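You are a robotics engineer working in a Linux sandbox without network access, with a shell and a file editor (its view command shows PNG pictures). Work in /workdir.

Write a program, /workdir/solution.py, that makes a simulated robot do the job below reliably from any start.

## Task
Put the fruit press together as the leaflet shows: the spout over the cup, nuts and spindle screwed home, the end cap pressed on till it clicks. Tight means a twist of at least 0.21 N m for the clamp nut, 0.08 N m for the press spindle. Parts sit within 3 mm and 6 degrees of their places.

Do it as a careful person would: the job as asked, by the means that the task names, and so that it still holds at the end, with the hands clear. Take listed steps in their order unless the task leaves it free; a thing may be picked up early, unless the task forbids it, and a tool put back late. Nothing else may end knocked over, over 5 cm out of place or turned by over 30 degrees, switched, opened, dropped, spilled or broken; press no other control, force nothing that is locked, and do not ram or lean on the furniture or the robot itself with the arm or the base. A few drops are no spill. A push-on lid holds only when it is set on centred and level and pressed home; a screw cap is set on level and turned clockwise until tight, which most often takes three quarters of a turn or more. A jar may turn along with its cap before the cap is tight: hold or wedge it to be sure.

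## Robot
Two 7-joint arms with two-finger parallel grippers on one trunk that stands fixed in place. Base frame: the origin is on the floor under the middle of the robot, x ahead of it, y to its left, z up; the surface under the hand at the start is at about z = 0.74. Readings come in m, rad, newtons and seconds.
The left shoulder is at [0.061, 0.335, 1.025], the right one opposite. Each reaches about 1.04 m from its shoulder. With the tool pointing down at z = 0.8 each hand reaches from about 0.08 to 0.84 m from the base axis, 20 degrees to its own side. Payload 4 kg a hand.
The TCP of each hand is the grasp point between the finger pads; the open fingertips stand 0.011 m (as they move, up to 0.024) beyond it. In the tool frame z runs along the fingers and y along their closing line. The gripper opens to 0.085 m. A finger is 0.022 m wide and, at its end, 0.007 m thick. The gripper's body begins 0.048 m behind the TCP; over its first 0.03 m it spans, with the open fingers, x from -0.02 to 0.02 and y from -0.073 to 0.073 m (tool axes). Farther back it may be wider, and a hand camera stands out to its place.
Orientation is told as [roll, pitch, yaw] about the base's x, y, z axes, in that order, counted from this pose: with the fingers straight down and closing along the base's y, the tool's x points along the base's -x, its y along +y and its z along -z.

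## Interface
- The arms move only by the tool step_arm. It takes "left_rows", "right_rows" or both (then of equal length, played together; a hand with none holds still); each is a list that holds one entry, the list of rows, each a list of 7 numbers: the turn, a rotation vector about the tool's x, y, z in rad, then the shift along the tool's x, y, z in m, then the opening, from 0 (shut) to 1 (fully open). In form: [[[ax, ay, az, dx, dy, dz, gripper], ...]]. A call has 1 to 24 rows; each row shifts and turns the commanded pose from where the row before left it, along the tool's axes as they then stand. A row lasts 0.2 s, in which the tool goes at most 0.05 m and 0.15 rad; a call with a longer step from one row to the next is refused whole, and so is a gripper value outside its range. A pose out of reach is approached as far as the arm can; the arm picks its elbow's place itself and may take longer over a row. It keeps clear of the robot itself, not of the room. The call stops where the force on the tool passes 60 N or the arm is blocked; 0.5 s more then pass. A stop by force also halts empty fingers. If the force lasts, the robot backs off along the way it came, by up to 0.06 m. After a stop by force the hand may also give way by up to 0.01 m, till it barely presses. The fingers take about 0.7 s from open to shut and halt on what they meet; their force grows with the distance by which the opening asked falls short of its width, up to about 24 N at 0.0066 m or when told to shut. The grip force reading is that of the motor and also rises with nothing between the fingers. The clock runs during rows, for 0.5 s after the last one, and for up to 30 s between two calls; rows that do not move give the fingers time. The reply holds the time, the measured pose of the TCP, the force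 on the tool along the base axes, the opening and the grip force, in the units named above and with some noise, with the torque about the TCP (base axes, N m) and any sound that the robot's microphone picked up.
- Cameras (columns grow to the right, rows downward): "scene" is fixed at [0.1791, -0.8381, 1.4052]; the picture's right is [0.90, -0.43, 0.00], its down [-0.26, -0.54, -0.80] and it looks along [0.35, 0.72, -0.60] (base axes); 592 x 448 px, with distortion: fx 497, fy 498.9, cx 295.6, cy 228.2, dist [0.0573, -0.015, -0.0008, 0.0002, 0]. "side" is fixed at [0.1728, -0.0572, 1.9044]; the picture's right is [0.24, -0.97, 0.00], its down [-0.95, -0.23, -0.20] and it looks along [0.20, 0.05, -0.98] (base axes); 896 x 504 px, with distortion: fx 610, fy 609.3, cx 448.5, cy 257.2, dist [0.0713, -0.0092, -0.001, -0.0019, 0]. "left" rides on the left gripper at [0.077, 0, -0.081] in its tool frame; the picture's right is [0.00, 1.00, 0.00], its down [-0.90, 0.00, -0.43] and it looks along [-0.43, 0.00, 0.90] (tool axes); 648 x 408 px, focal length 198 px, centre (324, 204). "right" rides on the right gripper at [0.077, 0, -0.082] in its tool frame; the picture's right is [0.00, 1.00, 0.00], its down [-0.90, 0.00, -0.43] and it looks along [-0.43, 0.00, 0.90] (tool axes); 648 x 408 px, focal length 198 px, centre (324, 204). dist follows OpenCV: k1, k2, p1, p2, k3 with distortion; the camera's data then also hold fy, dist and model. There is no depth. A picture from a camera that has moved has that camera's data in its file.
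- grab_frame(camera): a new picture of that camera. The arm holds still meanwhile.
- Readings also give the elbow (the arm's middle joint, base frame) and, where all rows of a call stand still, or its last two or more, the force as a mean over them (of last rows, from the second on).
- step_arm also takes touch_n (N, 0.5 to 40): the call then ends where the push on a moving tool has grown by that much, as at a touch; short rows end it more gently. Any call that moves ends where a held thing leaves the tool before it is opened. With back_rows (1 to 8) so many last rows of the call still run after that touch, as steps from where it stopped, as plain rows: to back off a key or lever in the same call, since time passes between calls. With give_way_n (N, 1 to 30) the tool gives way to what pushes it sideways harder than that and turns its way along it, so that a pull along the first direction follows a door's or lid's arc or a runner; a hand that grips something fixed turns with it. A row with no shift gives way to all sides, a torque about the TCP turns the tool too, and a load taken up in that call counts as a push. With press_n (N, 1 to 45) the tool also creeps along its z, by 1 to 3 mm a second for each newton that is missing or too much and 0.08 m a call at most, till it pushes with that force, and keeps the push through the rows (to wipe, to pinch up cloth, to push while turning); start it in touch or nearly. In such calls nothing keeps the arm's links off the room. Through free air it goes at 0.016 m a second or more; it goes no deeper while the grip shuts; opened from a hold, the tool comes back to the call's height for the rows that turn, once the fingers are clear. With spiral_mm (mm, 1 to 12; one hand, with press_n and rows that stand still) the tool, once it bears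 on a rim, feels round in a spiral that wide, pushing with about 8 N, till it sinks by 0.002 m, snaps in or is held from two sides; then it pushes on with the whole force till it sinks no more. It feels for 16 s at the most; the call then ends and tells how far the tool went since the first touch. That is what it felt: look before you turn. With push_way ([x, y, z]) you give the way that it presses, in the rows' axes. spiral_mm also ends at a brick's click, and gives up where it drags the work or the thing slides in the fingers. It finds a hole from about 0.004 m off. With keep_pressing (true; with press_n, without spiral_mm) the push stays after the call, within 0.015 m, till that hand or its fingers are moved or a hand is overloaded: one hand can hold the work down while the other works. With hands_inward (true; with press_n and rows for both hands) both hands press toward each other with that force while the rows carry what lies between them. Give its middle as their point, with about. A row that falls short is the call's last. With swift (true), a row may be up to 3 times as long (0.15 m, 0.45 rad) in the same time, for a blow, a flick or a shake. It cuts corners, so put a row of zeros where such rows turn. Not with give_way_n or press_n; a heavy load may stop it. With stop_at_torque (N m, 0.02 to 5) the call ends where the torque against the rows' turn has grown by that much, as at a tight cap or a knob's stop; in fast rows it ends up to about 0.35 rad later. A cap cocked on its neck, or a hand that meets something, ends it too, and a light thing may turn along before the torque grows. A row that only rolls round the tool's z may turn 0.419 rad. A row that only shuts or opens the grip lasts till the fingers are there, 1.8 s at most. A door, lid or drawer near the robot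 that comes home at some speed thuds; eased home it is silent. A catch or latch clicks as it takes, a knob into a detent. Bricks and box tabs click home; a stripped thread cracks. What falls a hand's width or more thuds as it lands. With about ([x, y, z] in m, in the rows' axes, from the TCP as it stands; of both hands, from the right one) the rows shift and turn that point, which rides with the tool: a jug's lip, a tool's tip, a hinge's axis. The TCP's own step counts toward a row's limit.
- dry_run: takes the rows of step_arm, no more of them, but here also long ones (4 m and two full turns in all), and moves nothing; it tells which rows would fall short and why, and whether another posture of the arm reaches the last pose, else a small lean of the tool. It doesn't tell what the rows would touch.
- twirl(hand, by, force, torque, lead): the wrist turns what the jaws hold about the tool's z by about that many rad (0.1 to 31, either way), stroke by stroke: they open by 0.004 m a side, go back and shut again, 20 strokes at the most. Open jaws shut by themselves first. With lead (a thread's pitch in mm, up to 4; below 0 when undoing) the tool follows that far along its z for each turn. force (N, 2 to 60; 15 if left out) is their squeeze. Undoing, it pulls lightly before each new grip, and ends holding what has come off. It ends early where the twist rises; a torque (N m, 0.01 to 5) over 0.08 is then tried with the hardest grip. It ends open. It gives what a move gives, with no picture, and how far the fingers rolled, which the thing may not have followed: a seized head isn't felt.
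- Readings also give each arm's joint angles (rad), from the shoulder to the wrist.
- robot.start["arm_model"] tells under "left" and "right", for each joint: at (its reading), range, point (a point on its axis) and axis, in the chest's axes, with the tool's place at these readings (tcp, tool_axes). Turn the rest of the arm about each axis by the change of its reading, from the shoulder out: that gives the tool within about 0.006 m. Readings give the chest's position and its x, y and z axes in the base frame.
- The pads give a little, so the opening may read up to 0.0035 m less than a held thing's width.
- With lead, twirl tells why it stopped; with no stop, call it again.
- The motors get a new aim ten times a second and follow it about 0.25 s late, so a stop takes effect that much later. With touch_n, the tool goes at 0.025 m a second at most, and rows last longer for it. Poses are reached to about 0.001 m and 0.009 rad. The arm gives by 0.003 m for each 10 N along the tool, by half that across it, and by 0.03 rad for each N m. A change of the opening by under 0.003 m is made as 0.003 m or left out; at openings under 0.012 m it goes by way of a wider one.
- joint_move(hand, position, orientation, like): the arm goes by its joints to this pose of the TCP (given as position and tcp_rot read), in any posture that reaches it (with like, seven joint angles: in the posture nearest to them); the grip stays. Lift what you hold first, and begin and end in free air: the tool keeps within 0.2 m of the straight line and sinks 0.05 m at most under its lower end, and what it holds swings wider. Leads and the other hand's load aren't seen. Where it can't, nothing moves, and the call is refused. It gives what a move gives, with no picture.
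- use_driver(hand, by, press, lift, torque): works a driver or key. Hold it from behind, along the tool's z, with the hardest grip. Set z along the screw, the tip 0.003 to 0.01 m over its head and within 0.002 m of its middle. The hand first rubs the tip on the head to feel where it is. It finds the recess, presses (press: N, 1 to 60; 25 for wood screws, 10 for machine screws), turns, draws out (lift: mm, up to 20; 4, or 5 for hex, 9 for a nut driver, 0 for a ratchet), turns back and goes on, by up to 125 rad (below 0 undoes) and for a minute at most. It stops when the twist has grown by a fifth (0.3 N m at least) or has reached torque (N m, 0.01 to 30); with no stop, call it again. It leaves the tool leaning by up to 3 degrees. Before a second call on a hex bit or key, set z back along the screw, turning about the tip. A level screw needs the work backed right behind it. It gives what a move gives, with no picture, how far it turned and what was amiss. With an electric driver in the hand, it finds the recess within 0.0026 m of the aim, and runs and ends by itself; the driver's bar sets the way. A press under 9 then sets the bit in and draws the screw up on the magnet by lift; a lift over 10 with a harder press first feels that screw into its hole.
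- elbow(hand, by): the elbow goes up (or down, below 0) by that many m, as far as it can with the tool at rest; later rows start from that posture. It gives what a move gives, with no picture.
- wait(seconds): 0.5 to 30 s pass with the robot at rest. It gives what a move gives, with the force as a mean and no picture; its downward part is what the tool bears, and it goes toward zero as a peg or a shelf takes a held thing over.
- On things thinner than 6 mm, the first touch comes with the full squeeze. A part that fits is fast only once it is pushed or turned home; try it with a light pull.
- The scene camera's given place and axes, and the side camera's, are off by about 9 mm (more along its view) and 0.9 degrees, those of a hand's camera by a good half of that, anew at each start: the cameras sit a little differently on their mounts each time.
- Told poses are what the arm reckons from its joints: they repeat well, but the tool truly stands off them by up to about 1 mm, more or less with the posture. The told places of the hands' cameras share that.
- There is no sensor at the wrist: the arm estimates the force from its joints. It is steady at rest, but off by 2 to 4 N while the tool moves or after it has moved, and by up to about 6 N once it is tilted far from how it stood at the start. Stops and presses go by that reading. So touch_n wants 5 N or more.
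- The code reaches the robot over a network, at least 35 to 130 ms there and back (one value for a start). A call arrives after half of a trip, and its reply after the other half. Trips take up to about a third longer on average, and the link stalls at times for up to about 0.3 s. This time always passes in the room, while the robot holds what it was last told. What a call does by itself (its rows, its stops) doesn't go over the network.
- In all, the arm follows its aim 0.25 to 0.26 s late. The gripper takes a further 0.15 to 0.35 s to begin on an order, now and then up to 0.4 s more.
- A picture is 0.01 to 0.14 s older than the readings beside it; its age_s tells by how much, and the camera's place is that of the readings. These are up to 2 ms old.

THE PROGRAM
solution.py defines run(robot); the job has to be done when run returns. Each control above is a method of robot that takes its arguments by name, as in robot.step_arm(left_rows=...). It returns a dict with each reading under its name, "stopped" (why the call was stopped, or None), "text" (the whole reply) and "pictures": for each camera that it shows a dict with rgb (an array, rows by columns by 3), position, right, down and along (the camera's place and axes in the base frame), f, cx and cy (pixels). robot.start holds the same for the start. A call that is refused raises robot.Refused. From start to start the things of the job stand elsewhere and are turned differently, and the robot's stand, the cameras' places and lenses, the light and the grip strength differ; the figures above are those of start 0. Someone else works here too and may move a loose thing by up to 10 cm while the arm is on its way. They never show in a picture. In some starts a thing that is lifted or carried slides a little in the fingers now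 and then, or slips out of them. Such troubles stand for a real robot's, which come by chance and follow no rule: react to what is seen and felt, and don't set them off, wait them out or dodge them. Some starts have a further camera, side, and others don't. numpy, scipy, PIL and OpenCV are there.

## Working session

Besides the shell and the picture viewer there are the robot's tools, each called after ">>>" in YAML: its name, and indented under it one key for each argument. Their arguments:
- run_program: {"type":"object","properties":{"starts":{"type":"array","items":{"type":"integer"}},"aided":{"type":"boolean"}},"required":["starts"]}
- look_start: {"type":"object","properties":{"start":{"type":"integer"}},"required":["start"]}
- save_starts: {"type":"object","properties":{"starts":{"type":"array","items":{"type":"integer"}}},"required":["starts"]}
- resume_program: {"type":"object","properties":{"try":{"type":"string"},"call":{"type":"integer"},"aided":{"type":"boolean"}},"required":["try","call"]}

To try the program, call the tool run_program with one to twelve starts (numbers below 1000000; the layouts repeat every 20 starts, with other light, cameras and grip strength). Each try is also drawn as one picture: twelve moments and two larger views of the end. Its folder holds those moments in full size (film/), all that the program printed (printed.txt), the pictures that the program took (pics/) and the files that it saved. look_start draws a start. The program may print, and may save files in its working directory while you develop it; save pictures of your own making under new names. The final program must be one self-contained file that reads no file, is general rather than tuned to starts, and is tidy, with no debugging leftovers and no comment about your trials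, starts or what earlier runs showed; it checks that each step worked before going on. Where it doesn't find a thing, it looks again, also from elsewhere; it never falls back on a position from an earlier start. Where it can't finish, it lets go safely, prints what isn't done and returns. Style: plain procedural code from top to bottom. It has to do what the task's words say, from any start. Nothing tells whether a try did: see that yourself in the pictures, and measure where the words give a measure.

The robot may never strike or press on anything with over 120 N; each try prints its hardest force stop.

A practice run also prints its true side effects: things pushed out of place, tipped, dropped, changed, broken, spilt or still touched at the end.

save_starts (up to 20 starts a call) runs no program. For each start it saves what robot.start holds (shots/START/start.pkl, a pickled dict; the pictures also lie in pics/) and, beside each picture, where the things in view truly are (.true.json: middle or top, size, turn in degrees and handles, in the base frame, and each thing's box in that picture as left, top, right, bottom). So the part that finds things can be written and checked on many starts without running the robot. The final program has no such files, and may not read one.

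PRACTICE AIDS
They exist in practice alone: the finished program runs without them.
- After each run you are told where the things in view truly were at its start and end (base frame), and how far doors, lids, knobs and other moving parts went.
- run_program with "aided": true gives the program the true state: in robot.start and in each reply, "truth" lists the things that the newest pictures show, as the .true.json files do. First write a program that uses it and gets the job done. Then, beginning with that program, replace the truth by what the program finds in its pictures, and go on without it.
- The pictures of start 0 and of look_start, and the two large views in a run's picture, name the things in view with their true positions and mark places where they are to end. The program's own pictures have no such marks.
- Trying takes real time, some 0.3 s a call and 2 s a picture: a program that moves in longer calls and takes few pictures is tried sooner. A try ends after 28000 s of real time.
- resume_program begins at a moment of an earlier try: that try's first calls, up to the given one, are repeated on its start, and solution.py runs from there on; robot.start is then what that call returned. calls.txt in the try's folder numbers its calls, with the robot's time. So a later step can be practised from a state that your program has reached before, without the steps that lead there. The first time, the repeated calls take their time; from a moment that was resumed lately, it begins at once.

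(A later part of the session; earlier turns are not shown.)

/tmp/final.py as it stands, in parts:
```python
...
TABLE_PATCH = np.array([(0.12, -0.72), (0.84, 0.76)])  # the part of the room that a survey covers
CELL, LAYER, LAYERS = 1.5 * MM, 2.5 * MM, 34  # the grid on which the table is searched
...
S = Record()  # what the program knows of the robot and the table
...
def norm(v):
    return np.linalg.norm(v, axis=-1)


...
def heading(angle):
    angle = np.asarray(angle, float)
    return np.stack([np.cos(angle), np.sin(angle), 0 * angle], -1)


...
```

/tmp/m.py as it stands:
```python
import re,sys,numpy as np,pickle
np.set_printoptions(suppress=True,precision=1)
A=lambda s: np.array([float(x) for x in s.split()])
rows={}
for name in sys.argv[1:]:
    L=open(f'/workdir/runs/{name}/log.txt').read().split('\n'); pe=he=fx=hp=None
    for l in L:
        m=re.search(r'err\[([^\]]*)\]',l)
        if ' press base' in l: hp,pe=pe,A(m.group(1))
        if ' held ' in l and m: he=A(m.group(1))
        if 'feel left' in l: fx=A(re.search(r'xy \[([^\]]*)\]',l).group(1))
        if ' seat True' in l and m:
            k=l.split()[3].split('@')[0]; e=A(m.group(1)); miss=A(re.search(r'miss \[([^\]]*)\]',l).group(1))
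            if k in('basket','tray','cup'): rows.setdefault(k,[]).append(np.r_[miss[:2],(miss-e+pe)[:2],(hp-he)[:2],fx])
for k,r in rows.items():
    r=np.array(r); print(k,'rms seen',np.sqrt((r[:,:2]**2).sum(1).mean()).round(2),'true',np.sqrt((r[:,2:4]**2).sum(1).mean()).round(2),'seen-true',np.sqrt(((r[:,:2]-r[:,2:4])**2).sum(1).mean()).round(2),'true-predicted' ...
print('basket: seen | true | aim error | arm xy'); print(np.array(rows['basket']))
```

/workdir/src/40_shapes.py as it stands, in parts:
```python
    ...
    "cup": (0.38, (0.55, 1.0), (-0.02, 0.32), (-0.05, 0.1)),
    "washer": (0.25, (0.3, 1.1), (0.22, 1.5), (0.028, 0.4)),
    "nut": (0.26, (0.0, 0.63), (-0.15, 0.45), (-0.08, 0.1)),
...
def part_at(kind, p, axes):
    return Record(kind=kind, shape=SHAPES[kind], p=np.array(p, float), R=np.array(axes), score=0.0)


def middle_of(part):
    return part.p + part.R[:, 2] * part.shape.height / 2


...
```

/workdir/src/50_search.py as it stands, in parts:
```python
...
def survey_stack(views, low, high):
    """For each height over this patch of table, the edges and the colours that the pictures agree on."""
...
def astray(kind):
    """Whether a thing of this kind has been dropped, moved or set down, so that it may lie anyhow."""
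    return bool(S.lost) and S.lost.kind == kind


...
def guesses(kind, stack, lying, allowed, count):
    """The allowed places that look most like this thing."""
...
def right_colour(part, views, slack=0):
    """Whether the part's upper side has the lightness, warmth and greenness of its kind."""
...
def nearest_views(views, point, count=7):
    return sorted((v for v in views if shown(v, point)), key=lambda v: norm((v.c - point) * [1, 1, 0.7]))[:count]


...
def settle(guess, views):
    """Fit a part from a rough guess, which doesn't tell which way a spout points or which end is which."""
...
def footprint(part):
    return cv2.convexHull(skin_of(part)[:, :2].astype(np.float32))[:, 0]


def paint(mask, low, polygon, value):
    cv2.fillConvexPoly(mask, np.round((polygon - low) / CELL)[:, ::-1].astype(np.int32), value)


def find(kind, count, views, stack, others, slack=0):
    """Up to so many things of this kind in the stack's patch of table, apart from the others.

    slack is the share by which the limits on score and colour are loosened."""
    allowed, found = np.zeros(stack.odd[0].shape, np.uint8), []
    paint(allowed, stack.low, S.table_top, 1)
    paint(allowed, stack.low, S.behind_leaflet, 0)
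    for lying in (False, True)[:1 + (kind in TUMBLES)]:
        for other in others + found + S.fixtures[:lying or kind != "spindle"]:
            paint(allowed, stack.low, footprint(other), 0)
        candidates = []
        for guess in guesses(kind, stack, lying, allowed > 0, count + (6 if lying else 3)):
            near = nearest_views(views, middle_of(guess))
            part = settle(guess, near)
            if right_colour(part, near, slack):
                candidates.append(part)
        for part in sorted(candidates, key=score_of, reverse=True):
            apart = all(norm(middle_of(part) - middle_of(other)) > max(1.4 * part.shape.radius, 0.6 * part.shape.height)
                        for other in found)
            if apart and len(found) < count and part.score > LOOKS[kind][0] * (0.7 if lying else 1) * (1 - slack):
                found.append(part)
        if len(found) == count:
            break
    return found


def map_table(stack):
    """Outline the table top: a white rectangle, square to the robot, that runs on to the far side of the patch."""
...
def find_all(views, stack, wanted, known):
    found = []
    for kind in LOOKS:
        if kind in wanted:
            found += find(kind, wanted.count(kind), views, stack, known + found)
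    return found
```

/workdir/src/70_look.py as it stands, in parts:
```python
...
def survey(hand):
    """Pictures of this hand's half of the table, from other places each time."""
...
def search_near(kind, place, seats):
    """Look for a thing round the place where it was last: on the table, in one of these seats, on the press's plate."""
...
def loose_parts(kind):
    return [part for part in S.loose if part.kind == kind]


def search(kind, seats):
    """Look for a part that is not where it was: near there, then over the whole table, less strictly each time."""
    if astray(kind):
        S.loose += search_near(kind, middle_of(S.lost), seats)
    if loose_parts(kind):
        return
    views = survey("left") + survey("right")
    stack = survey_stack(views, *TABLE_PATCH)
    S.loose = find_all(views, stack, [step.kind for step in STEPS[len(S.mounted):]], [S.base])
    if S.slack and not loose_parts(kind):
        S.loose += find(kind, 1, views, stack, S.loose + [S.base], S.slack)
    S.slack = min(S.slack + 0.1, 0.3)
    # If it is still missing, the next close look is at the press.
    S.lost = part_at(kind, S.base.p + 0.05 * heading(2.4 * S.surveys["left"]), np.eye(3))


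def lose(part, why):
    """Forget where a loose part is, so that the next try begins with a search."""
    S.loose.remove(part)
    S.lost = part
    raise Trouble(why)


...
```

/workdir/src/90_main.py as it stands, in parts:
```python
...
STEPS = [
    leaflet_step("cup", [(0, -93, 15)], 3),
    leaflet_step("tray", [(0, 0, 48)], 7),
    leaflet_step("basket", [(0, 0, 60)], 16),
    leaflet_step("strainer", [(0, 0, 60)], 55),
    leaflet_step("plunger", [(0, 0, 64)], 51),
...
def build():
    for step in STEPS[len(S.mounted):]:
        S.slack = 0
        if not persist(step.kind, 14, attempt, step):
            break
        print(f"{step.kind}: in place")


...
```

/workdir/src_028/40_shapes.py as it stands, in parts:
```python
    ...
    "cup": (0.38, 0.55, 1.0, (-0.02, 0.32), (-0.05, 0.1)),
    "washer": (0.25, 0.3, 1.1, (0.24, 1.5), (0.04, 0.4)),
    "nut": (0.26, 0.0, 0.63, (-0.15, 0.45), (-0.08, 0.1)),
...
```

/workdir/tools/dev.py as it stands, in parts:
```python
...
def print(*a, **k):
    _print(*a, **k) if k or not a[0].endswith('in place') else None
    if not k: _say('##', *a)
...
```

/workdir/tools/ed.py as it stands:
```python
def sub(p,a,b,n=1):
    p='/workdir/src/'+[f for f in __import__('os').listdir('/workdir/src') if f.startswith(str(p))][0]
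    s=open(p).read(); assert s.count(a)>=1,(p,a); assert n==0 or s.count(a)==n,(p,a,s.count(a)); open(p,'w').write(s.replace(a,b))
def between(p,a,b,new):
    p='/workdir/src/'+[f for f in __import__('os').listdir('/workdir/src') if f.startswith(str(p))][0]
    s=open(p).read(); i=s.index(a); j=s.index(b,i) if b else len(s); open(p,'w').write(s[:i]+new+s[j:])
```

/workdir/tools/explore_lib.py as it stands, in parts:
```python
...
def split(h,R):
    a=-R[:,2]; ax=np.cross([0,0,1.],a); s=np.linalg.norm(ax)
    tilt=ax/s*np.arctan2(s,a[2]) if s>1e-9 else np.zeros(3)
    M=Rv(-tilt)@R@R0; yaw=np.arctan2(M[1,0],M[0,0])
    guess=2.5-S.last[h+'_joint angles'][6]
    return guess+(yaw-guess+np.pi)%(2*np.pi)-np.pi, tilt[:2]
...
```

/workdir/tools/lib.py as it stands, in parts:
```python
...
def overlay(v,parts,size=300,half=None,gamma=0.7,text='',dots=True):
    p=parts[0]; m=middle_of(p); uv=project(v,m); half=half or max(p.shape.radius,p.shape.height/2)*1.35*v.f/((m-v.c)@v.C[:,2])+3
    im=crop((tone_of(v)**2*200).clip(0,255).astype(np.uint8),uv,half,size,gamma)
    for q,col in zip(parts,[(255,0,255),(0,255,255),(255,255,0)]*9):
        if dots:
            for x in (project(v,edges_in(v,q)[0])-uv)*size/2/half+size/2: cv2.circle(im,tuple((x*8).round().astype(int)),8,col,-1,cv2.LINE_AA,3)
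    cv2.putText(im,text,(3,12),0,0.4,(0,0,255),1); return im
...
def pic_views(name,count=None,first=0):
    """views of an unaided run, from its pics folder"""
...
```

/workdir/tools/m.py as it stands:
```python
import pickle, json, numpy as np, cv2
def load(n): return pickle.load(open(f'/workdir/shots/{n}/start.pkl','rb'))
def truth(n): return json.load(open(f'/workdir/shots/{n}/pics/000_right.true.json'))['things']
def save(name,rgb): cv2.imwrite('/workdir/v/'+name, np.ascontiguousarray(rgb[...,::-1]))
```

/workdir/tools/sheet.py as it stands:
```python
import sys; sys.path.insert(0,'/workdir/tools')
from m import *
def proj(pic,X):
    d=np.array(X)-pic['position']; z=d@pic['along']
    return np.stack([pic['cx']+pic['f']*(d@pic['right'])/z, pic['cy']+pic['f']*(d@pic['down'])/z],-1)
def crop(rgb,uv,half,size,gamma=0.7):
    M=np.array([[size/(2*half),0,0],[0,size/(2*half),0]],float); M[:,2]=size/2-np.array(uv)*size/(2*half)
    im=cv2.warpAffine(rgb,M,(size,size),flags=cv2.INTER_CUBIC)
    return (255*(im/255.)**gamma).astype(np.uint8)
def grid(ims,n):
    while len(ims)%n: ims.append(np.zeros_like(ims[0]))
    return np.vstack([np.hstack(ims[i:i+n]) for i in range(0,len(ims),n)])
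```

```bash
cd /workdir && cat > /tmp/s3.py <<'EOF'
exec(open('/workdir/tools/lib.py').read())
ALL=[s.kind for s in STEPS]
for n in map(int,sys.argv[1:]):
    f=glob.glob(f'v/ground/seat_*start{n}.pkl')[0]; S.seat=pickle.load(open(f,'rb')); V=pic_views(os.path.basename(f)[5:-4],22); S.base=S.lost=None; S.fixtures=[]; S.boards=[]
    F,_,S.leaflet,S.behind_leaflet,_=pickle.load(open(f'v/found{n%20}.pkl','rb')); F=[part_at(*x[:3]) for x in F]; S.boards=F[-2:]; S.base=F[0]; S.fixtures=F[-5:-2]
    st=survey_stack(V,*TABLE_PATCH); map_table(st); T=[p for p in F if p.kind=='spindle'][0]
    allowed=np.zeros(st.odd[0].shape,np.uint8); paint(allowed,st.low,S.table_top,1); paint(allowed,st.low,S.behind_leaflet,0)
    for o in [p for p in F[:-2] if p.kind!='spindle' and p.kind!='peg']: paint(allowed,st.low,footprint(o),0)
    s=f'{n}: '
    for g in guesses('spindle',st,True,allowed>0,7):
        near=nearest_views(V,middle_of(g)); p=settle(g,near)
        s+=f"[d{norm(middle_of(g)-middle_of(T))*1e3:.0f} a{np.degrees(np.arccos(abs(g.R[:,2]@T.R[:,2]).clip(0,1))):.0f} g{g.score:.2f} > d{norm(p.p-T.p)*1e3:.0f} s{p.score:.2f} {'C' if right_colour(p,near) else '-'}] "
    print(s,flush=True)
    if n==42:
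        near=nearest_views(V,middle_of(T)); ims=[overlay(v,[T],260,dots=i%2) for i,v in enumerate(near)]
        i,j=((middle_of(T)[:2]-st.low)/CELL).astype(int); ims.append(cv2.resize(np.dstack([st.greyer[5][i-50:i+50,j-50:j+50]*255]*3).astype(np.uint8),(260,260)))
        save('a.png',grid(ims,4))
EOF
(python /tmp/s3.py 42 22 31 109 58 34 > /tmp/o0 2>&1 & python /tmp/s3.py 24 38 29 103 106 112 > /tmp/o1 2>&1; wait); cat /tmp/o0 /tmp/o1
```

```text
42: [d217 a59 g0.57 > d217 s0.06 C] [d658 a22 g0.52 > d601 s0.01 C] [d635 a40 g0.50 > d582 s0.02 C] [d632 a49 g0.50 > d583 s0.03 C] [d645 a31 g0.49 > d638 s0.01 C] [d663 a22 g0.48 > d665 s0.01 C] [d630 a68 g0.47 > d577 s0.07 C] 
22: [d653 a4 g0.62 > d585 s0.03 C] [d672 a5 g0.61 > d682 s0.02 C] [d220 a59 g0.57 > d219 s0.07 C] [d231 a14 g0.49 > d238 s0.08 C] [d3 a5 g0.45 > d1 s0.16 C] [d7 a5 g0.45 > d1 s0.16 C] [d197 a68 g0.40 > d236 s0.03 C] 
31: [d1 a1 g0.56 > d1 s0.16 C] [d209 a35 g0.43 > d211 s0.03 C] [d233 a37 g0.36 > d227 s0.02 C] [d434 a35 g0.34 > d501 s0.03 -] [d25 a82 g0.30 > d35 s0.02 C] [d188 a82 g0.28 > d228 s0.02 C] [d57 a10 g0.27 > d67 s0.10 C] 
109: [d1 a1 g0.62 > d2 s0.18 C] [d473 a71 g0.56 > d455 s0.02 C] [d220 a55 g0.41 > d166 s0.08 C] [d481 a26 g0.40 > d470 s0.05 C] [d488 a17 g0.39 > d438 s0.02 C] [d38 a10 g0.34 > d36 s0.06 C] [d472 a62 g0.33 > d456 s0.03 C] 
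58: [d166 a66 g0.63 > d131 s0.07 C] [d1 a6 g0.51 > d1 s0.19 C] [d217 a12 g0.45 > d218 s0.03 C] [d213 a3 g0.45 > d210 s0.03 C] [d39 a3 g0.41 > d33 s0.07 C] [d213 a51 g0.39 > d204 s0.05 C] [d469 a30 g0.36 > d431 s0.06 C] 
34: [d1 a2 g0.65 > d1 s0.19 C] [d170 a34 g0.42 > d224 s0.06 C] [d170 a38 g0.39 > d178 s0.03 C] [d390 a79 g0.35 > d412 s0.03 C] [d34 a56 g0.33 > d100 s0.08 C] [d161 a7 g0.32 > d165 s0.03 C] [d164 a7 g0.32 > d167 s0.03 C] 
24: [d4 a1 g0.65 > d4 s0.20 C] [d183 a53 g0.53 > d126 s0.02 C] [d191 a44 g0.50 > d186 s0.03 C] [d188 a73 g0.42 > d152 s0.05 C] [d187 a82 g0.42 > d153 s0.04 C] [d646 a19 g0.35 > d581 s0.07 C] [d266 a46 g0.33 > d266 s0.01 C] 
38: [d2 a3 g0.58 > d1 s0.20 C] [d167 a66 g0.51 > d131 s0.08 C] [d37 a3 g0.48 > d37 s0.08 C] [d217 a12 g0.42 > d219 s0.03 C] [d212 a51 g0.38 > d204 s0.04 C] [d470 a30 g0.34 > d431 s0.05 C] [d526 a24 g0.28 > d506 s-0.00 C] 
29: [d1 a1 g0.79 > d1 s0.21 C] [d473 a71 g0.57 > d440 s0.01 C] [d220 a55 g0.41 > d166 s0.07 C] [d488 a17 g0.39 > d483 s0.03 C] [d474 a62 g0.39 > d436 s0.02 C] [d18 a35 g0.35 > d37 s0.08 C] [d473 a62 g0.34 > d456 s0.02 C] 
103: [d2 a4 g0.60 > d2 s0.22 C] [d159 a85 g0.47 > d133 s0.07 C] [d165 a85 g0.47 > d150 s0.06 C] [d174 a22 g0.38 > d228 s0.01 C] [d30 a22 g0.38 > d46 s0.06 C] [d178 a85 g0.37 > d130 s0.06 -] [d383 a23 g0.33 > d409 s0.02 C] 
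106: [d2 a3 g0.67 > d2 s0.22 C] [d14 a3 g0.53 > d86 s0.17 C] [d19 a21 g0.50 > d21 s0.06 C] [d404 a6 g0.44 > d409 s-0.01 C] [d127 a60 g0.35 > d183 s0.02 C] [d157 a66 g0.35 > d125 s0.03 C] [d211 a51 g0.32 > d151 s0.04 C] 
112: [d2 a1 g0.66 > d1 s0.22 C] [d185 a1 g0.42 > d187 s0.01 C] [d129 a62 g0.40 > d120 s0.02 C] [d122 a71 g0.38 > d147 s0.03 C] [d42 a37 g0.37 > d112 s0.07 C] [d124 a62 g0.34 > d132 s0.04 C] [d184 a82 g0.33 > d206 s0.03 C] 
```

View /workdir/v/a.png

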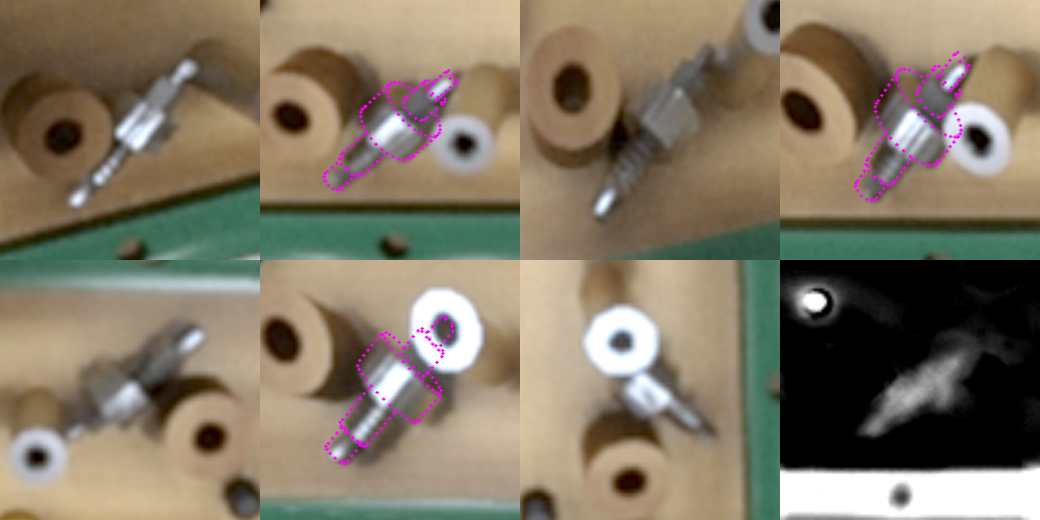

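```bash
cd /workdir && python - <<'EOF'
exec(open('tools/ed.py').read())
sub('50','count + (6 if lying else 3)','count + (16 if lying else 4)')
sub('40','(0.22, 1.5), (0.028, 0.4))','(0.24, 1.5), (0.04, 0.4))')
between('70','def search(kind','def lose','''def search(kind, seats):
    """Look for a part that is not where it was: near there, then over the whole table."""
    if astray(kind):
        S.loose += search_near(kind, middle_of(S.lost), seats)
    if loose_parts(kind):
        return
    views = survey("left") + survey("right")
    stack = survey_stack(views, *TABLE_PATCH)
    S.loose = find_all(views, stack, [step.kind for step in STEPS[len(S.mounted):]], [S.base])
    # If it is still missing, the next close look is at the press, or by turns at the thing that is most like it.
    S.lost = part_at(kind, S.base.p + 0.05 * heading(2.4 * S.surveys["left"]), np.eye(3))
    if not loose_parts(kind) and S.surveys["left"] % 2:
        S.lost = (find(kind, 1, views, stack, S.loose + [S.base], slack=0.3) or [S.lost])[0]


''')
sub('90','''        S.slack = 0
''','')
EOF
sed -i '/# phantoms/,/for q in find(k/d' /tmp/s2.py
(python /tmp/s2.py 0 > /tmp/o0 2>&1 & python /tmp/s2.py 1 > /tmp/o1 2>&1; wait); cat /tmp/o0 /tmp/o1
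```

```text
Still running in the background as job /tmp/bash_jobs.1000/0fec05278140 (pid 14548).
```

```bash
cd /workdir; cat /tmp/o0 /tmp/o1 | tr '\n' '|'; cat src/*.py > solution.py; awk 'length>120' solution.py; python -c "import solution"; rm -rf __pycache__
```

```text
20: boards 2|24: boards 2|28: boards 2|31: boards 2|39: boards 2|47: boards 2|34: boards 2|32: boards 2|37: boards 2|56: boards 2|100: boards 2|106: boards 2 washer/44 d1.5 t6 s0.43;|112: boards 2|22: boards 2|27: boards 2|29: boards 2|35: boards 2|42: boards 2|30: boards 2|38: boards 2 washer/0 d321.2 t0 s0.66;|33: boards 2|48: boards 2|58: boards 2|103: boards 2|109: boards 2 nut/13 d1.9 t-13 s0.45;|115: boards 2|
```

>>> run_program:
  starts: [135,121,122,124,127,138]
  aided: false

```text
start 135: the program ran to its end; ended at 1563 s after 670 calls; force stops 0; side effects: none; picture: runs/030_start135/film.png
truly, at the start (base frame, m): press base middle [0.55, 0.036, 0.837], turned -97.0 degrees; juice cup middle [0.538, -0.342, 0.768], turned 90.0 degrees; juice tray middle [0.617, 0.468, 0.763], turned 20.0 degrees; press basket middle [0.623, 0.252, 0.777], turned 2.0 degrees; strainer disc middle [0.368, 0.143, 0.75], turned -113.0 degrees; plunger middle [0.421, 0.368, 0.785], turned 27.0 degrees; yoke bar middle [0.61, -0.24, 0.758], turned -90.0 degrees; hand wheel middle [0.356, -0.329, 0.756], turned 102.0 degrees; spacer sleeve middle [0.406, -0.422, 0.75], turned 2.0 degrees; thick washer middle [0.332, 0.055, 0.744], turned 162.0 degrees; spacer sleeve middle [0.458, -0.208, 0.78], turned 51.0 degrees; thick washer middle [0.443, -0.254, 0.754], turned 46.0 degrees; press spindle middle [0.538, -0.265, 0.787], turned 90.0 degrees; end cap middle [0.484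, -0.26, 0.759], turned -107.0 degrees; clamp nut middle [0.546, -0.412, 0.749], turned -98.0 degrees; clamp nut middle [0.394, -0.014, 0.749], turned 165.0 degrees
truly, at the end (base frame, m): press base middle [0.55, 0.036, 0.837], turned -97.0 degrees; juice cup middle [0.488, 0.044, 0.773], turned 173.0 degrees; juice tray middle [0.566, 0.035, 0.802], turned -98.0 degrees; press basket middle [0.581, 0.033, 0.827], turned -20.0 degrees; strainer disc middle [0.581, 0.033, 0.81], turned -135.0 degrees; plunger middle [0.581, 0.032, 0.839], turned -10.0 degrees; yoke bar middle [0.58, 0.032, 0.903], turned 83.0 degrees; hand wheel middle [0.58, 0.032, 0.933], turned 62.0 degrees; spacer sleeve middle [0.59, 0.114, 0.865], turned 149.0 degrees; thick washer middle [0.59, 0.114, 0.915], turned 179.0 degrees; spacer sleeve middle [0.57, -0.049, 0.865], turned 58.0 degrees; thick washer middle [0.571, -0.048, 0.915], turned 52.0 degrees; press spindle middle [0.58, 0.032, 0.912], turned 115.0 degrees; end cap middle [0.58, 0.032, 0.948], turned -84.0 degrees; clamp nut middle [0.57, -0.049, 0.928], turned -4.0 degrees; clamp nut middle [0.59, 0.114, 0.928], turned 174.0 degrees
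cup: in place
tray: in place
basket: in place
strainer: in place
plunger: in place
sleeve: in place
sleeve: in place
yoke: in place
washer: in place
washer: in place
nut: in place
nut: in place
spindle: in place
wheel: in place
cap: in place

start 121: the program ran to its end; ended at 1506 s after 714 calls; force stops 0; side effects: none; picture: runs/030_start121/film.png
truly, at the start (base frame, m): press base middle [0.483, -0.027, 0.837], turned -2.0 degrees; juice cup middle [0.485, -0.442, 0.768], turned -14.0 degrees; juice tray middle [0.596, 0.308, 0.764], turned 73.0 degrees; press basket middle [0.557, 0.153, 0.777], turned -160.0 degrees; strainer disc middle [0.326, 0.136, 0.76], turned 92.0 degrees; plunger middle [0.351, 0.291, 0.785], turned 52.0 degrees; yoke bar middle [0.579, -0.393, 0.758], turned 88.0 degrees; hand wheel middle [0.46, -0.558, 0.746], turned -143.0 degrees; spacer sleeve middle [0.478, -0.242, 0.78], turned 178.0 degrees; thick washer middle [0.316, -0.433, 0.749], turned 29.0 degrees; spacer sleeve middle [0.501, -0.302, 0.78], turned -156.0 degrees; thick washer middle [0.454, -0.301, 0.754], turned 110.0 degrees; press spindle middle [0.501, -0.352, 0.787], turned 92.0 degrees; end cap middle [0.402, -0.33, 0.759], turned -163.0 degrees; clamp nut middle [0.576, -0.214, 0.759], turned -68.0 degrees; clamp nut middle [0.28, -0.359, 0.749], turned -97.0 degrees
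truly, at the end (base frame, m): press base middle [0.483, -0.027, 0.837], turned -2.0 degrees; juice cup middle [0.481, -0.089, 0.773], turned 44.0 degrees; juice tray middle [0.484, -0.011, 0.802], turned -1.0 degrees; press basket middle [0.484, 0.004, 0.827], turned -177.0 degrees; strainer disc middle [0.485, 0.004, 0.81], turned 75.0 degrees; plunger middle [0.484, 0.004, 0.839], turned 4.0 degrees; yoke bar middle [0.484, 0.004, 0.903], turned 178.0 degrees; hand wheel middle [0.484, 0.003, 0.933], turned -98.0 degrees; spacer sleeve middle [0.402, 0.006, 0.865], turned -113.0 degrees; thick washer middle [0.566, 0.001, 0.915], turned 82.0 degrees; spacer sleeve middle [0.567, 0.0, 0.865], turned 175.0 degrees; thick washer middle [0.402, 0.006, 0.915], turned 149.0 degrees; press spindle middle [0.484, 0.004, 0.912], turned 139.0 degrees; end cap middle [0.484, 0.004, 0.948], turned -117.0 degrees; clamp nut middle [0.402, 0.006, 0.928], turned -52.0 degrees; clamp nut middle [0.566, 0.0, 0.928], turned -45.0 degrees
cup: in place
tray: in place
basket: in place
strainer: in place
plunger: the plunger is not where it was
plunger: in place
sleeve: in place
sleeve: in place
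yoke: in place
washer: in place
washer: the right hand has met something (stopped in row 4 (right hand): the held thing left the tool; the commanded pose is now the measured one)
washer: the washer has slipped out of the fingers
washer: in place
nut: in place
nut: in place
spindle: in place
wheel: in place
cap: in place

start 122: the program ran to its end; ended at 1423 s after 645 calls; force stops 0; side effects: none; picture: runs/030_start122/film.png
truly, at the start (base frame, m): press base middle [0.443, 0.144, 0.837], turned -89.0 degrees; juice cup middle [0.438, -0.242, 0.768], turned 90.0 degrees; juice tray middle [0.472, 0.58, 0.764], turned -130.0 degrees; press basket middle [0.498, 0.414, 0.777], turned 113.0 degrees; strainer disc middle [0.334, 0.417, 0.76], turned 86.0 degrees; plunger middle [0.309, 0.525, 0.785], turned 7.0 degrees; yoke bar middle [0.51, -0.14, 0.758], turned -90.0 degrees; hand wheel middle [0.385, -0.366, 0.746], turned 175.0 degrees; spacer sleeve middle [0.272, 0.226, 0.77], turned -11.0 degrees; thick washer middle [0.301, 0.285, 0.744], turned 169.0 degrees; spacer sleeve middle [0.438, -0.095, 0.78], turned 90.0 degrees; thick washer middle [0.378, -0.086, 0.754], turned 81.0 degrees; press spindle middle [0.454, -0.135, 0.764], turned -49.0 degrees; end cap middle [0.399, -0.189, 0.759], turned 35.0 degrees; clamp nut middle [0.283, -0.167, 0.759], turned 170.0 degrees; clamp nut middle [0.235, -0.229, 0.749], turned 14.0 degrees
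truly, at the end (base frame, m): press base middle [0.443, 0.144, 0.837], turned -89.0 degrees; juice cup middle [0.38, 0.142, 0.773], turned 77.0 degrees; juice tray middle [0.459, 0.145, 0.802], turned -89.0 degrees; press basket middle [0.473, 0.145, 0.827], turned 85.0 degrees; strainer disc middle [0.473, 0.145, 0.81], turned 103.0 degrees; plunger middle [0.473, 0.146, 0.839], turned -67.0 degrees; yoke bar middle [0.473, 0.145, 0.903], turned -88.0 degrees; hand wheel middle [0.473, 0.145, 0.933], turned -173.0 degrees; spacer sleeve middle [0.47, 0.227, 0.865], turned 9.0 degrees; thick washer middle [0.475, 0.063, 0.915], turned 141.0 degrees; spacer sleeve middle [0.475, 0.063, 0.865], turned 115.0 degrees; thick washer middle [0.471, 0.227, 0.915], turned 128.0 degrees; press spindle middle [0.473, 0.145, 0.912], turned -60.0 degrees; end cap middle [0.473, 0.145, 0.948], turned 141.0 degrees; clamp nut middle [0.471, 0.227, 0.928], turned 162.0 degrees; clamp nut middle [0.475, 0.063, 0.928], turned -29.0 degrees
cup: in place
tray: in place
basket: in place
strainer: the strainer is not where it was
strainer: in place
plunger: in place
sleeve: in place
sleeve: in place
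yoke: in place
washer: in place
washer: in place
nut: in place
nut: in place
spindle: in place
wheel: in place
cap: in place

start 124: the program ran to its end; ended at 1459 s after 683 calls; force stops 0; side effects: none; picture: runs/030_start124/film.png
truly, at the start (base frame, m): press base middle [0.44, 0.096, 0.837], turned -156.0 degrees; juice cup middle [0.488, -0.292, 0.768], turned 90.0 degrees; juice tray middle [0.602, 0.495, 0.763], turned -115.0 degrees; press basket middle [0.498, 0.307, 0.777], turned -157.0 degrees; strainer disc middle [0.338, 0.313, 0.76], turned -50.0 degrees; plunger middle [0.357, 0.46, 0.785], turned 3.0 degrees; yoke bar middle [0.56, -0.19, 0.758], turned -90.0 degrees; hand wheel middle [0.474, -0.405, 0.746], turned 103.0 degrees; spacer sleeve middle [0.38, -0.259, 0.78], turned -26.0 degrees; thick washer middle [0.709, -0.268, 0.744], turned 66.0 degrees; spacer sleeve middle [0.47, -0.14, 0.78], turned -147.0 degrees; thick washer middle [0.42, -0.145, 0.754], turned 90.0 degrees; press spindle middle [0.449, -0.212, 0.764], turned 97.0 degrees; end cap middle [0.496, -0.182, 0.759], turned -167.0 degrees; clamp nut middle [0.321, -0.145, 0.759], turned -142.0 degrees; clamp nut middle [0.287, -0.281, 0.749], turned -127.0 degrees
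truly, at the end (base frame, m): press base middle [0.44, 0.096, 0.837], turned -156.0 degrees; juice cup middle [0.414, 0.153, 0.773], turned 130.0 degrees; juice tray middle [0.447, 0.082, 0.802], turned -157.0 degrees; press basket middle [0.452, 0.07, 0.827], turned 171.0 degrees; plunger middle [0.452, 0.069, 0.839], turned -63.0 degrees; yoke bar middle [0.452, 0.068, 0.903], turned -156.0 degrees; hand wheel middle [0.452, 0.068, 0.933], turned 151.0 degrees; spacer sleeve middle [0.378, 0.035, 0.865], turned 23.0 degrees; thick washer middle [0.378, 0.035, 0.915], turned 121.0 degrees; spacer sleeve middle [0.526, 0.102, 0.865], turned -124.0 degrees; thick washer middle [0.526, 0.102, 0.915], turned 130.0 degrees; press spindle middle [0.452, 0.068, 0.912], turned -90.0 degrees; end cap middle [0.452, 0.068, 0.948], turned 154.0 degrees; clamp nut middle [0.527, 0.103, 0.928], turned -115.0 degrees; clamp nut middle [0.377, 0.035, 0.928], turned 180.0 degrees; basket board middle [0.466, 0.385, 0.745], turned -90.0 degrees
cup: in place
tray: in place
basket: in place
strainer: in place
plunger: in place
sleeve: in place
sleeve: in place
yoke: in place
washer: in place
washer: in place
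nut: in place
nut: in place
spindle: in place
wheel: in place
cap: in place

start 127: the program ran to its end; ended at 1457 s after 676 calls; force stops 0; side effects: none; picture: runs/030_start127/film.png
truly, at the start (base frame, m): press base middle [0.492, 0.017, 0.837], turned -96.0 degrees; juice cup middle [0.488, -0.392, 0.768], turned 90.0 degrees; juice tray middle [0.506, 0.458, 0.759], turned -150.0 degrees; press basket middle [0.556, 0.233, 0.777], turned -105.0 degrees; strainer disc middle [0.33, 0.258, 0.76], turned 66.0 degrees; plunger middle [0.36, 0.394, 0.785], turned -170.0 degrees; yoke bar middle [0.56, -0.29, 0.758], turned -90.0 degrees; hand wheel middle [0.306, -0.276, 0.756], turned 83.0 degrees; spacer sleeve middle [0.346, -0.055, 0.77], turned 110.0 degrees; thick washer middle [0.346, 0.046, 0.744], turned -32.0 degrees; spacer sleeve middle [0.488, -0.245, 0.78], turned 90.0 degrees; thick washer middle [0.399, -0.249, 0.754], turned 165.0 degrees; press spindle middle [0.461, -0.302, 0.764], turned 15.0 degrees; end cap middle [0.393, -0.292, 0.759], turned 122.0 degrees; clamp nut middle [0.292, 0.025, 0.749], turned 110.0 degrees; clamp nut middle [0.382, -0.457, 0.749], turned 172.0 degrees
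truly, at the end (base frame, m): press base middle [0.492, 0.017, 0.837], turned -96.0 degrees; juice cup middle [0.43, 0.024, 0.773], turned 175.0 degrees; juice tray middle [0.508, 0.016, 0.802], turned -95.0 degrees; press basket middle [0.522, 0.015, 0.827], turned -126.0 degrees; strainer disc middle [0.521, 0.015, 0.81], turned 46.0 degrees; plunger middle [0.521, 0.014, 0.839], turned 139.0 degrees; yoke bar middle [0.522, 0.014, 0.903], turned -96.0 degrees; hand wheel middle [0.522, 0.014, 0.933], turned 162.0 degrees; spacer sleeve middle [0.53, 0.096, 0.865], turned 148.0 degrees; thick washer middle [0.531, 0.097, 0.915], turned -44.0 degrees; spacer sleeve middle [0.515, -0.067, 0.865], turned 85.0 degrees; thick washer middle [0.514, -0.066, 0.915], turned 135.0 degrees; press spindle middle [0.522, 0.014, 0.912], turned 156.0 degrees; end cap middle [0.522, 0.014, 0.948], turned 160.0 degrees; clamp nut middle [0.53, 0.096, 0.928], turned 130.0 degrees; clamp nut middle [0.514, -0.067, 0.928], turned -91.0 degrees
cup: in place
tray: in place
basket: in place
strainer: in place
plunger: in place
sleeve: in place
sleeve: in place
yoke: in place
washer: in place
washer: in place
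nut: in place
nut: in place
spindle: in place
wheel: in place
cap: in place

start 138: the program ran to its end; ended at 1583 s after 741 calls; force stops 0; side effects: none; picture: runs/030_start138/film.png
truly, at the start (base frame, m): press base middle [0.441, 0.046, 0.837], turned -75.0 degrees; juice cup middle [0.438, -0.342, 0.768], turned 90.0 degrees; juice tray middle [0.47, 0.545, 0.76], turned 146.0 degrees; press basket middle [0.516, 0.287, 0.777], turned 173.0 degrees; strainer disc middle [0.281, 0.5, 0.76], turned 175.0 degrees; plunger middle [0.315, 0.398, 0.785], turned 89.0 degrees; yoke bar middle [0.51, -0.24, 0.758], turned -90.0 degrees; hand wheel middle [0.438, -0.135, 0.756], turned -79.0 degrees; spacer sleeve middle [0.243, -0.338, 0.77], turned 27.0 degrees; thick washer middle [0.713, -0.222, 0.744], turned -25.0 degrees; spacer sleeve middle [0.438, -0.195, 0.78], turned 90.0 degrees; thick washer middle [0.392, -0.219, 0.754], turned -165.0 degrees; press spindle middle [0.418, -0.291, 0.764], turned 157.0 degrees; end cap middle [0.358, -0.262, 0.759], turned 90.0 degrees; clamp nut middle [0.265, -0.143, 0.759], turned -85.0 degrees; clamp nut middle [0.282, -0.046, 0.749], turned -63.0 degrees
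truly, at the end (base frame, m): press base middle [0.441, 0.046, 0.837], turned -75.0 degrees; juice cup middle [0.38, 0.029, 0.773], turned -163.0 degrees; juice tray middle [0.456, 0.049, 0.802], turned -76.0 degrees; press basket middle [0.47, 0.053, 0.827], turned 141.0 degrees; strainer disc middle [0.47, 0.053, 0.81], turned 115.0 degrees; plunger middle [0.47, 0.053, 0.839], turned 43.0 degrees; yoke bar middle [0.47, 0.054, 0.903], turned -76.0 degrees; hand wheel middle [0.47, 0.054, 0.933], turned -108.0 degrees; spacer sleeve middle [0.491, -0.026, 0.865], turned 58.0 degrees; thick washer middle [0.481, 0.005, 0.915], turned 7.0 degrees; spacer sleeve middle [0.449, 0.132, 0.865], turned 127.0 degrees; thick washer middle [0.449, 0.133, 0.915], turned -114.0 degrees; press spindle middle [0.47, 0.054, 0.912], turned -173.0 degrees; end cap middle [0.47, 0.054, 0.948], turned 119.0 degrees; clamp nut middle [0.449, 0.133, 0.928], turned -100.0 degrees; clamp nut middle [0.49, -0.026, 0.928], turned -47.0 degrees
cup: in place
tray: in place
basket: in place
strainer: in place
plunger: in place
sleeve: in place
sleeve: in place
yoke: the right hand has met something (stopped in row 1 (right hand): the held thing left the tool; the commanded pose is now the measured one)
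yoke: the yoke has slipped out of the fingers
yoke: in place
washer: in place
washer: the washer is not where it was
washer: in place
nut: in place
nut: in place
spindle: in place
wheel: in place
cap: in place
```

View /workdir/runs/030_start138/film.png

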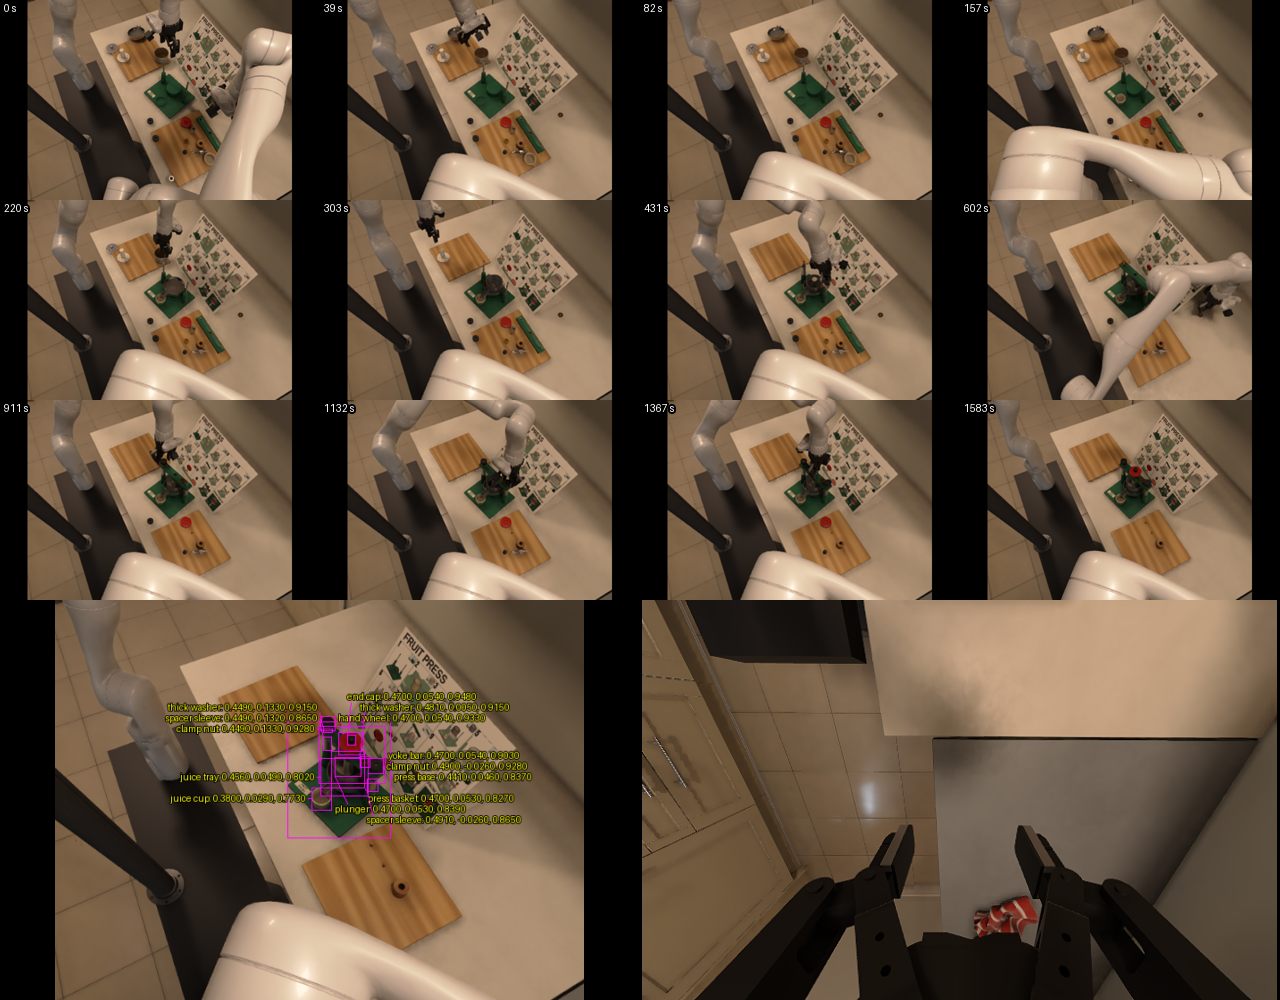

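```bash
cd /workdir; python - <<'EOF'
import glob,json,os,numpy as np
fs=sorted(glob.glob('runs/030_start138/pics/*.json'),key=lambda f:int(os.path.basename(f).split('_')[0]))
for i,f in enumerate(fs[4:]):
    j=json.load(open(f))
    if 75<i<150: print(i,os.path.basename(f)[:-5],np.round(j['position'],3),end=' | ')
EOF
```

```text
76 310_left [ 0.255 -0.382  0.902] | 77 315_left [ 0.523 -0.06   1.112] | 78 327_left [ 0.501 -0.11   1.044] | 79 329_left [ 0.571 -0.038  1.043] | 80 340_right [ 0.559 -0.174  0.918] | 81 342_right [ 0.458 -0.174  0.918] | 82 346_right [ 0.51  -0.163  0.898] | 83 350_right [ 0.509 -0.163  0.857] | 84 352_right [ 0.509 -0.163  0.857] | 85 361_right [ 0.583 -0.328  0.992] | 86 363_right [ 0.503 -0.281  0.991] | 87 365_right [ 0.489 -0.203  0.992] | 88 367_right [ 0.548 -0.131  0.991] | 89 369_right [ 0.634 -0.217  0.991] | 90 371_right [ 0.579 -0.322  0.916] | 91 373_right [ 0.502 -0.237  0.917] | 92 376_right [ 0.603 -0.183  0.917] | 93 378_right [ 0.63  -0.259  0.917] | 94 382_right [ 0.524 -0.318  0.883] | 95 386_right [ 0.524 -0.318  0.856] | 96 388_right [ 0.524 -0.318  0.856] | 97 392_right [ 0.488 -0.022  1.056] | 98 401_right [ 0.438 -0.026  1.053] | 99 403_right [0.534 0.    1.052] | 100 407_right [ 0.458 -0.27   0.91 ] | 101 409_right [ 0.458 -0.17   0.91 ] | 102 413_right [ 0.468 -0.22   0.889] | 103 417_right [ 0.469 -0.219  0.858] | 104 419_right [ 0.469 -0.219  0.857] | 105 424_right [0.502 0.186 1.058] | 106 431_right [0.53  0.144 1.06 ] | 107 433_right [0.46  0.215 1.06 ] | 108 438_right [ 0.662 -0.29   0.993] | 109 440_right [ 0.714 -0.298  1.024] | 110 444_right [ 0.712 -0.3    1.027] | 111 450_right [ 0.712 -0.3    0.846] | 112 454_right [ 0.786 -0.312  0.992] | 113 456_right [ 0.706 -0.265  0.992] | 114 458_right [ 0.692 -0.186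  1.013] | 115 460_right [ 0.75  -0.115  1.066] | 116 462_right [ 0.767 -0.201  1.068] | 117 464_right [ 0.801 -0.282  0.9  ] | 118 466_right [ 0.689 -0.306  0.9  ] | 119 469_right [ 0.693 -0.192  1.004] | 120 471_right [ 0.773 -0.206  0.9  ] | 121 475_right [ 0.782 -0.288  0.868] | 122 480_right [ 0.78  -0.288  0.846] | 123 482_right [ 0.78  -0.288  0.846] | 124 486_right [0.528 0.039 1.056] | 125 495_right [0.567 0.005 1.06 ] | 126 497_right [0.481 0.056 1.061] | 127 508_left [ 0.256 -0.228  0.921] | 128 510_left [ 0.342 -0.177  0.921] | 129 514_left [ 0.304 -0.21   0.888] | 130 518_left [ 0.304 -0.21   0.862] | 131 521_left [ 0.304 -0.21   0.862] | 132 525_left [0.515 0.094 1.06 ] | 133 541_left [0.404 0.061 1.082] | 134 543_left [0.504 0.07  1.081] | 135 547_left [ 0.273 -0.13   0.912] | 136 549_left [ 0.359 -0.08   0.912] | 137 553_left [ 0.321 -0.114  0.878] | 138 557_left [ 0.321 -0.114  0.852] | 139 559_left [ 0.321 -0.114  0.852] | 140 563_left [ 0.545 -0.081  1.063] | 141 579_left [0.414 0.008 1.082] | 142 581_left [ 0.435 -0.09   1.082] | 143 585_left [ 0.38  -0.2    0.952] | 144 587_left [ 0.373 -0.205  0.952] | 145 589_left [ 0.29  -0.253  0.953] | 146 591_left [ 0.313 -0.241  0.952] | 147 595_left [ 0.303 -0.244  0.881] | 148 599_left [ 0.304 -0.245  0.84 ] | 149 601_left [ 0.304 -0.245  0.84 ] | 
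```

```bash
cd /workdir && python - <<'EOF'
exec(open('tools/lib.py').read())
ims=[]
for n in ('482_right','486_right','495_right','497_right','525_left','541_left','563_left','579_left','581_left'):
    im=crop(cv2.imread(f'runs/030_start138/pics/{n}.png')[...,::-1].copy(),(324,235),130,400); cv2.putText(im,n,(4,14),0,0.5,(255,255,0),1); ims.append(im)
save('a.png',grid(ims,3))
EOF
sed -n '440,470p' runs/030_start138/calls.txt | tr '\n' ';'
```

```text
440 648.8 s step_arm;441 649.8 s step_arm;442 654.9 s step_arm;443 655.1 s grab_frame;444 656.3 s step_arm;445 657.3 s step_arm;446 661.8 s step_arm;447 663.4 s step_arm;448 664.6 s step_arm;449 665.6 s step_arm;450 667.5 s step_arm;451 667.6 s grab_frame;452 669.8 s step_arm;453 669.9 s grab_frame;454 676.1 s step_arm;455 677.5 s step_arm;456 678.6 s step_arm;457 680.8 s joint_move;458 681.9 s step_arm;459 682.0 s dry_run;460 682.1 s dry_run;461 688.1 s step_arm;462 691.3 s step_arm;463 692.4 s step_arm;464 692.5 s grab_frame;465 694.6 s step_arm;466 694.7 s grab_frame;467 695.3 s dry_run;468 695.4 s dry_run;469 697.2 s step_arm;470 697.4 s grab_frame;
```

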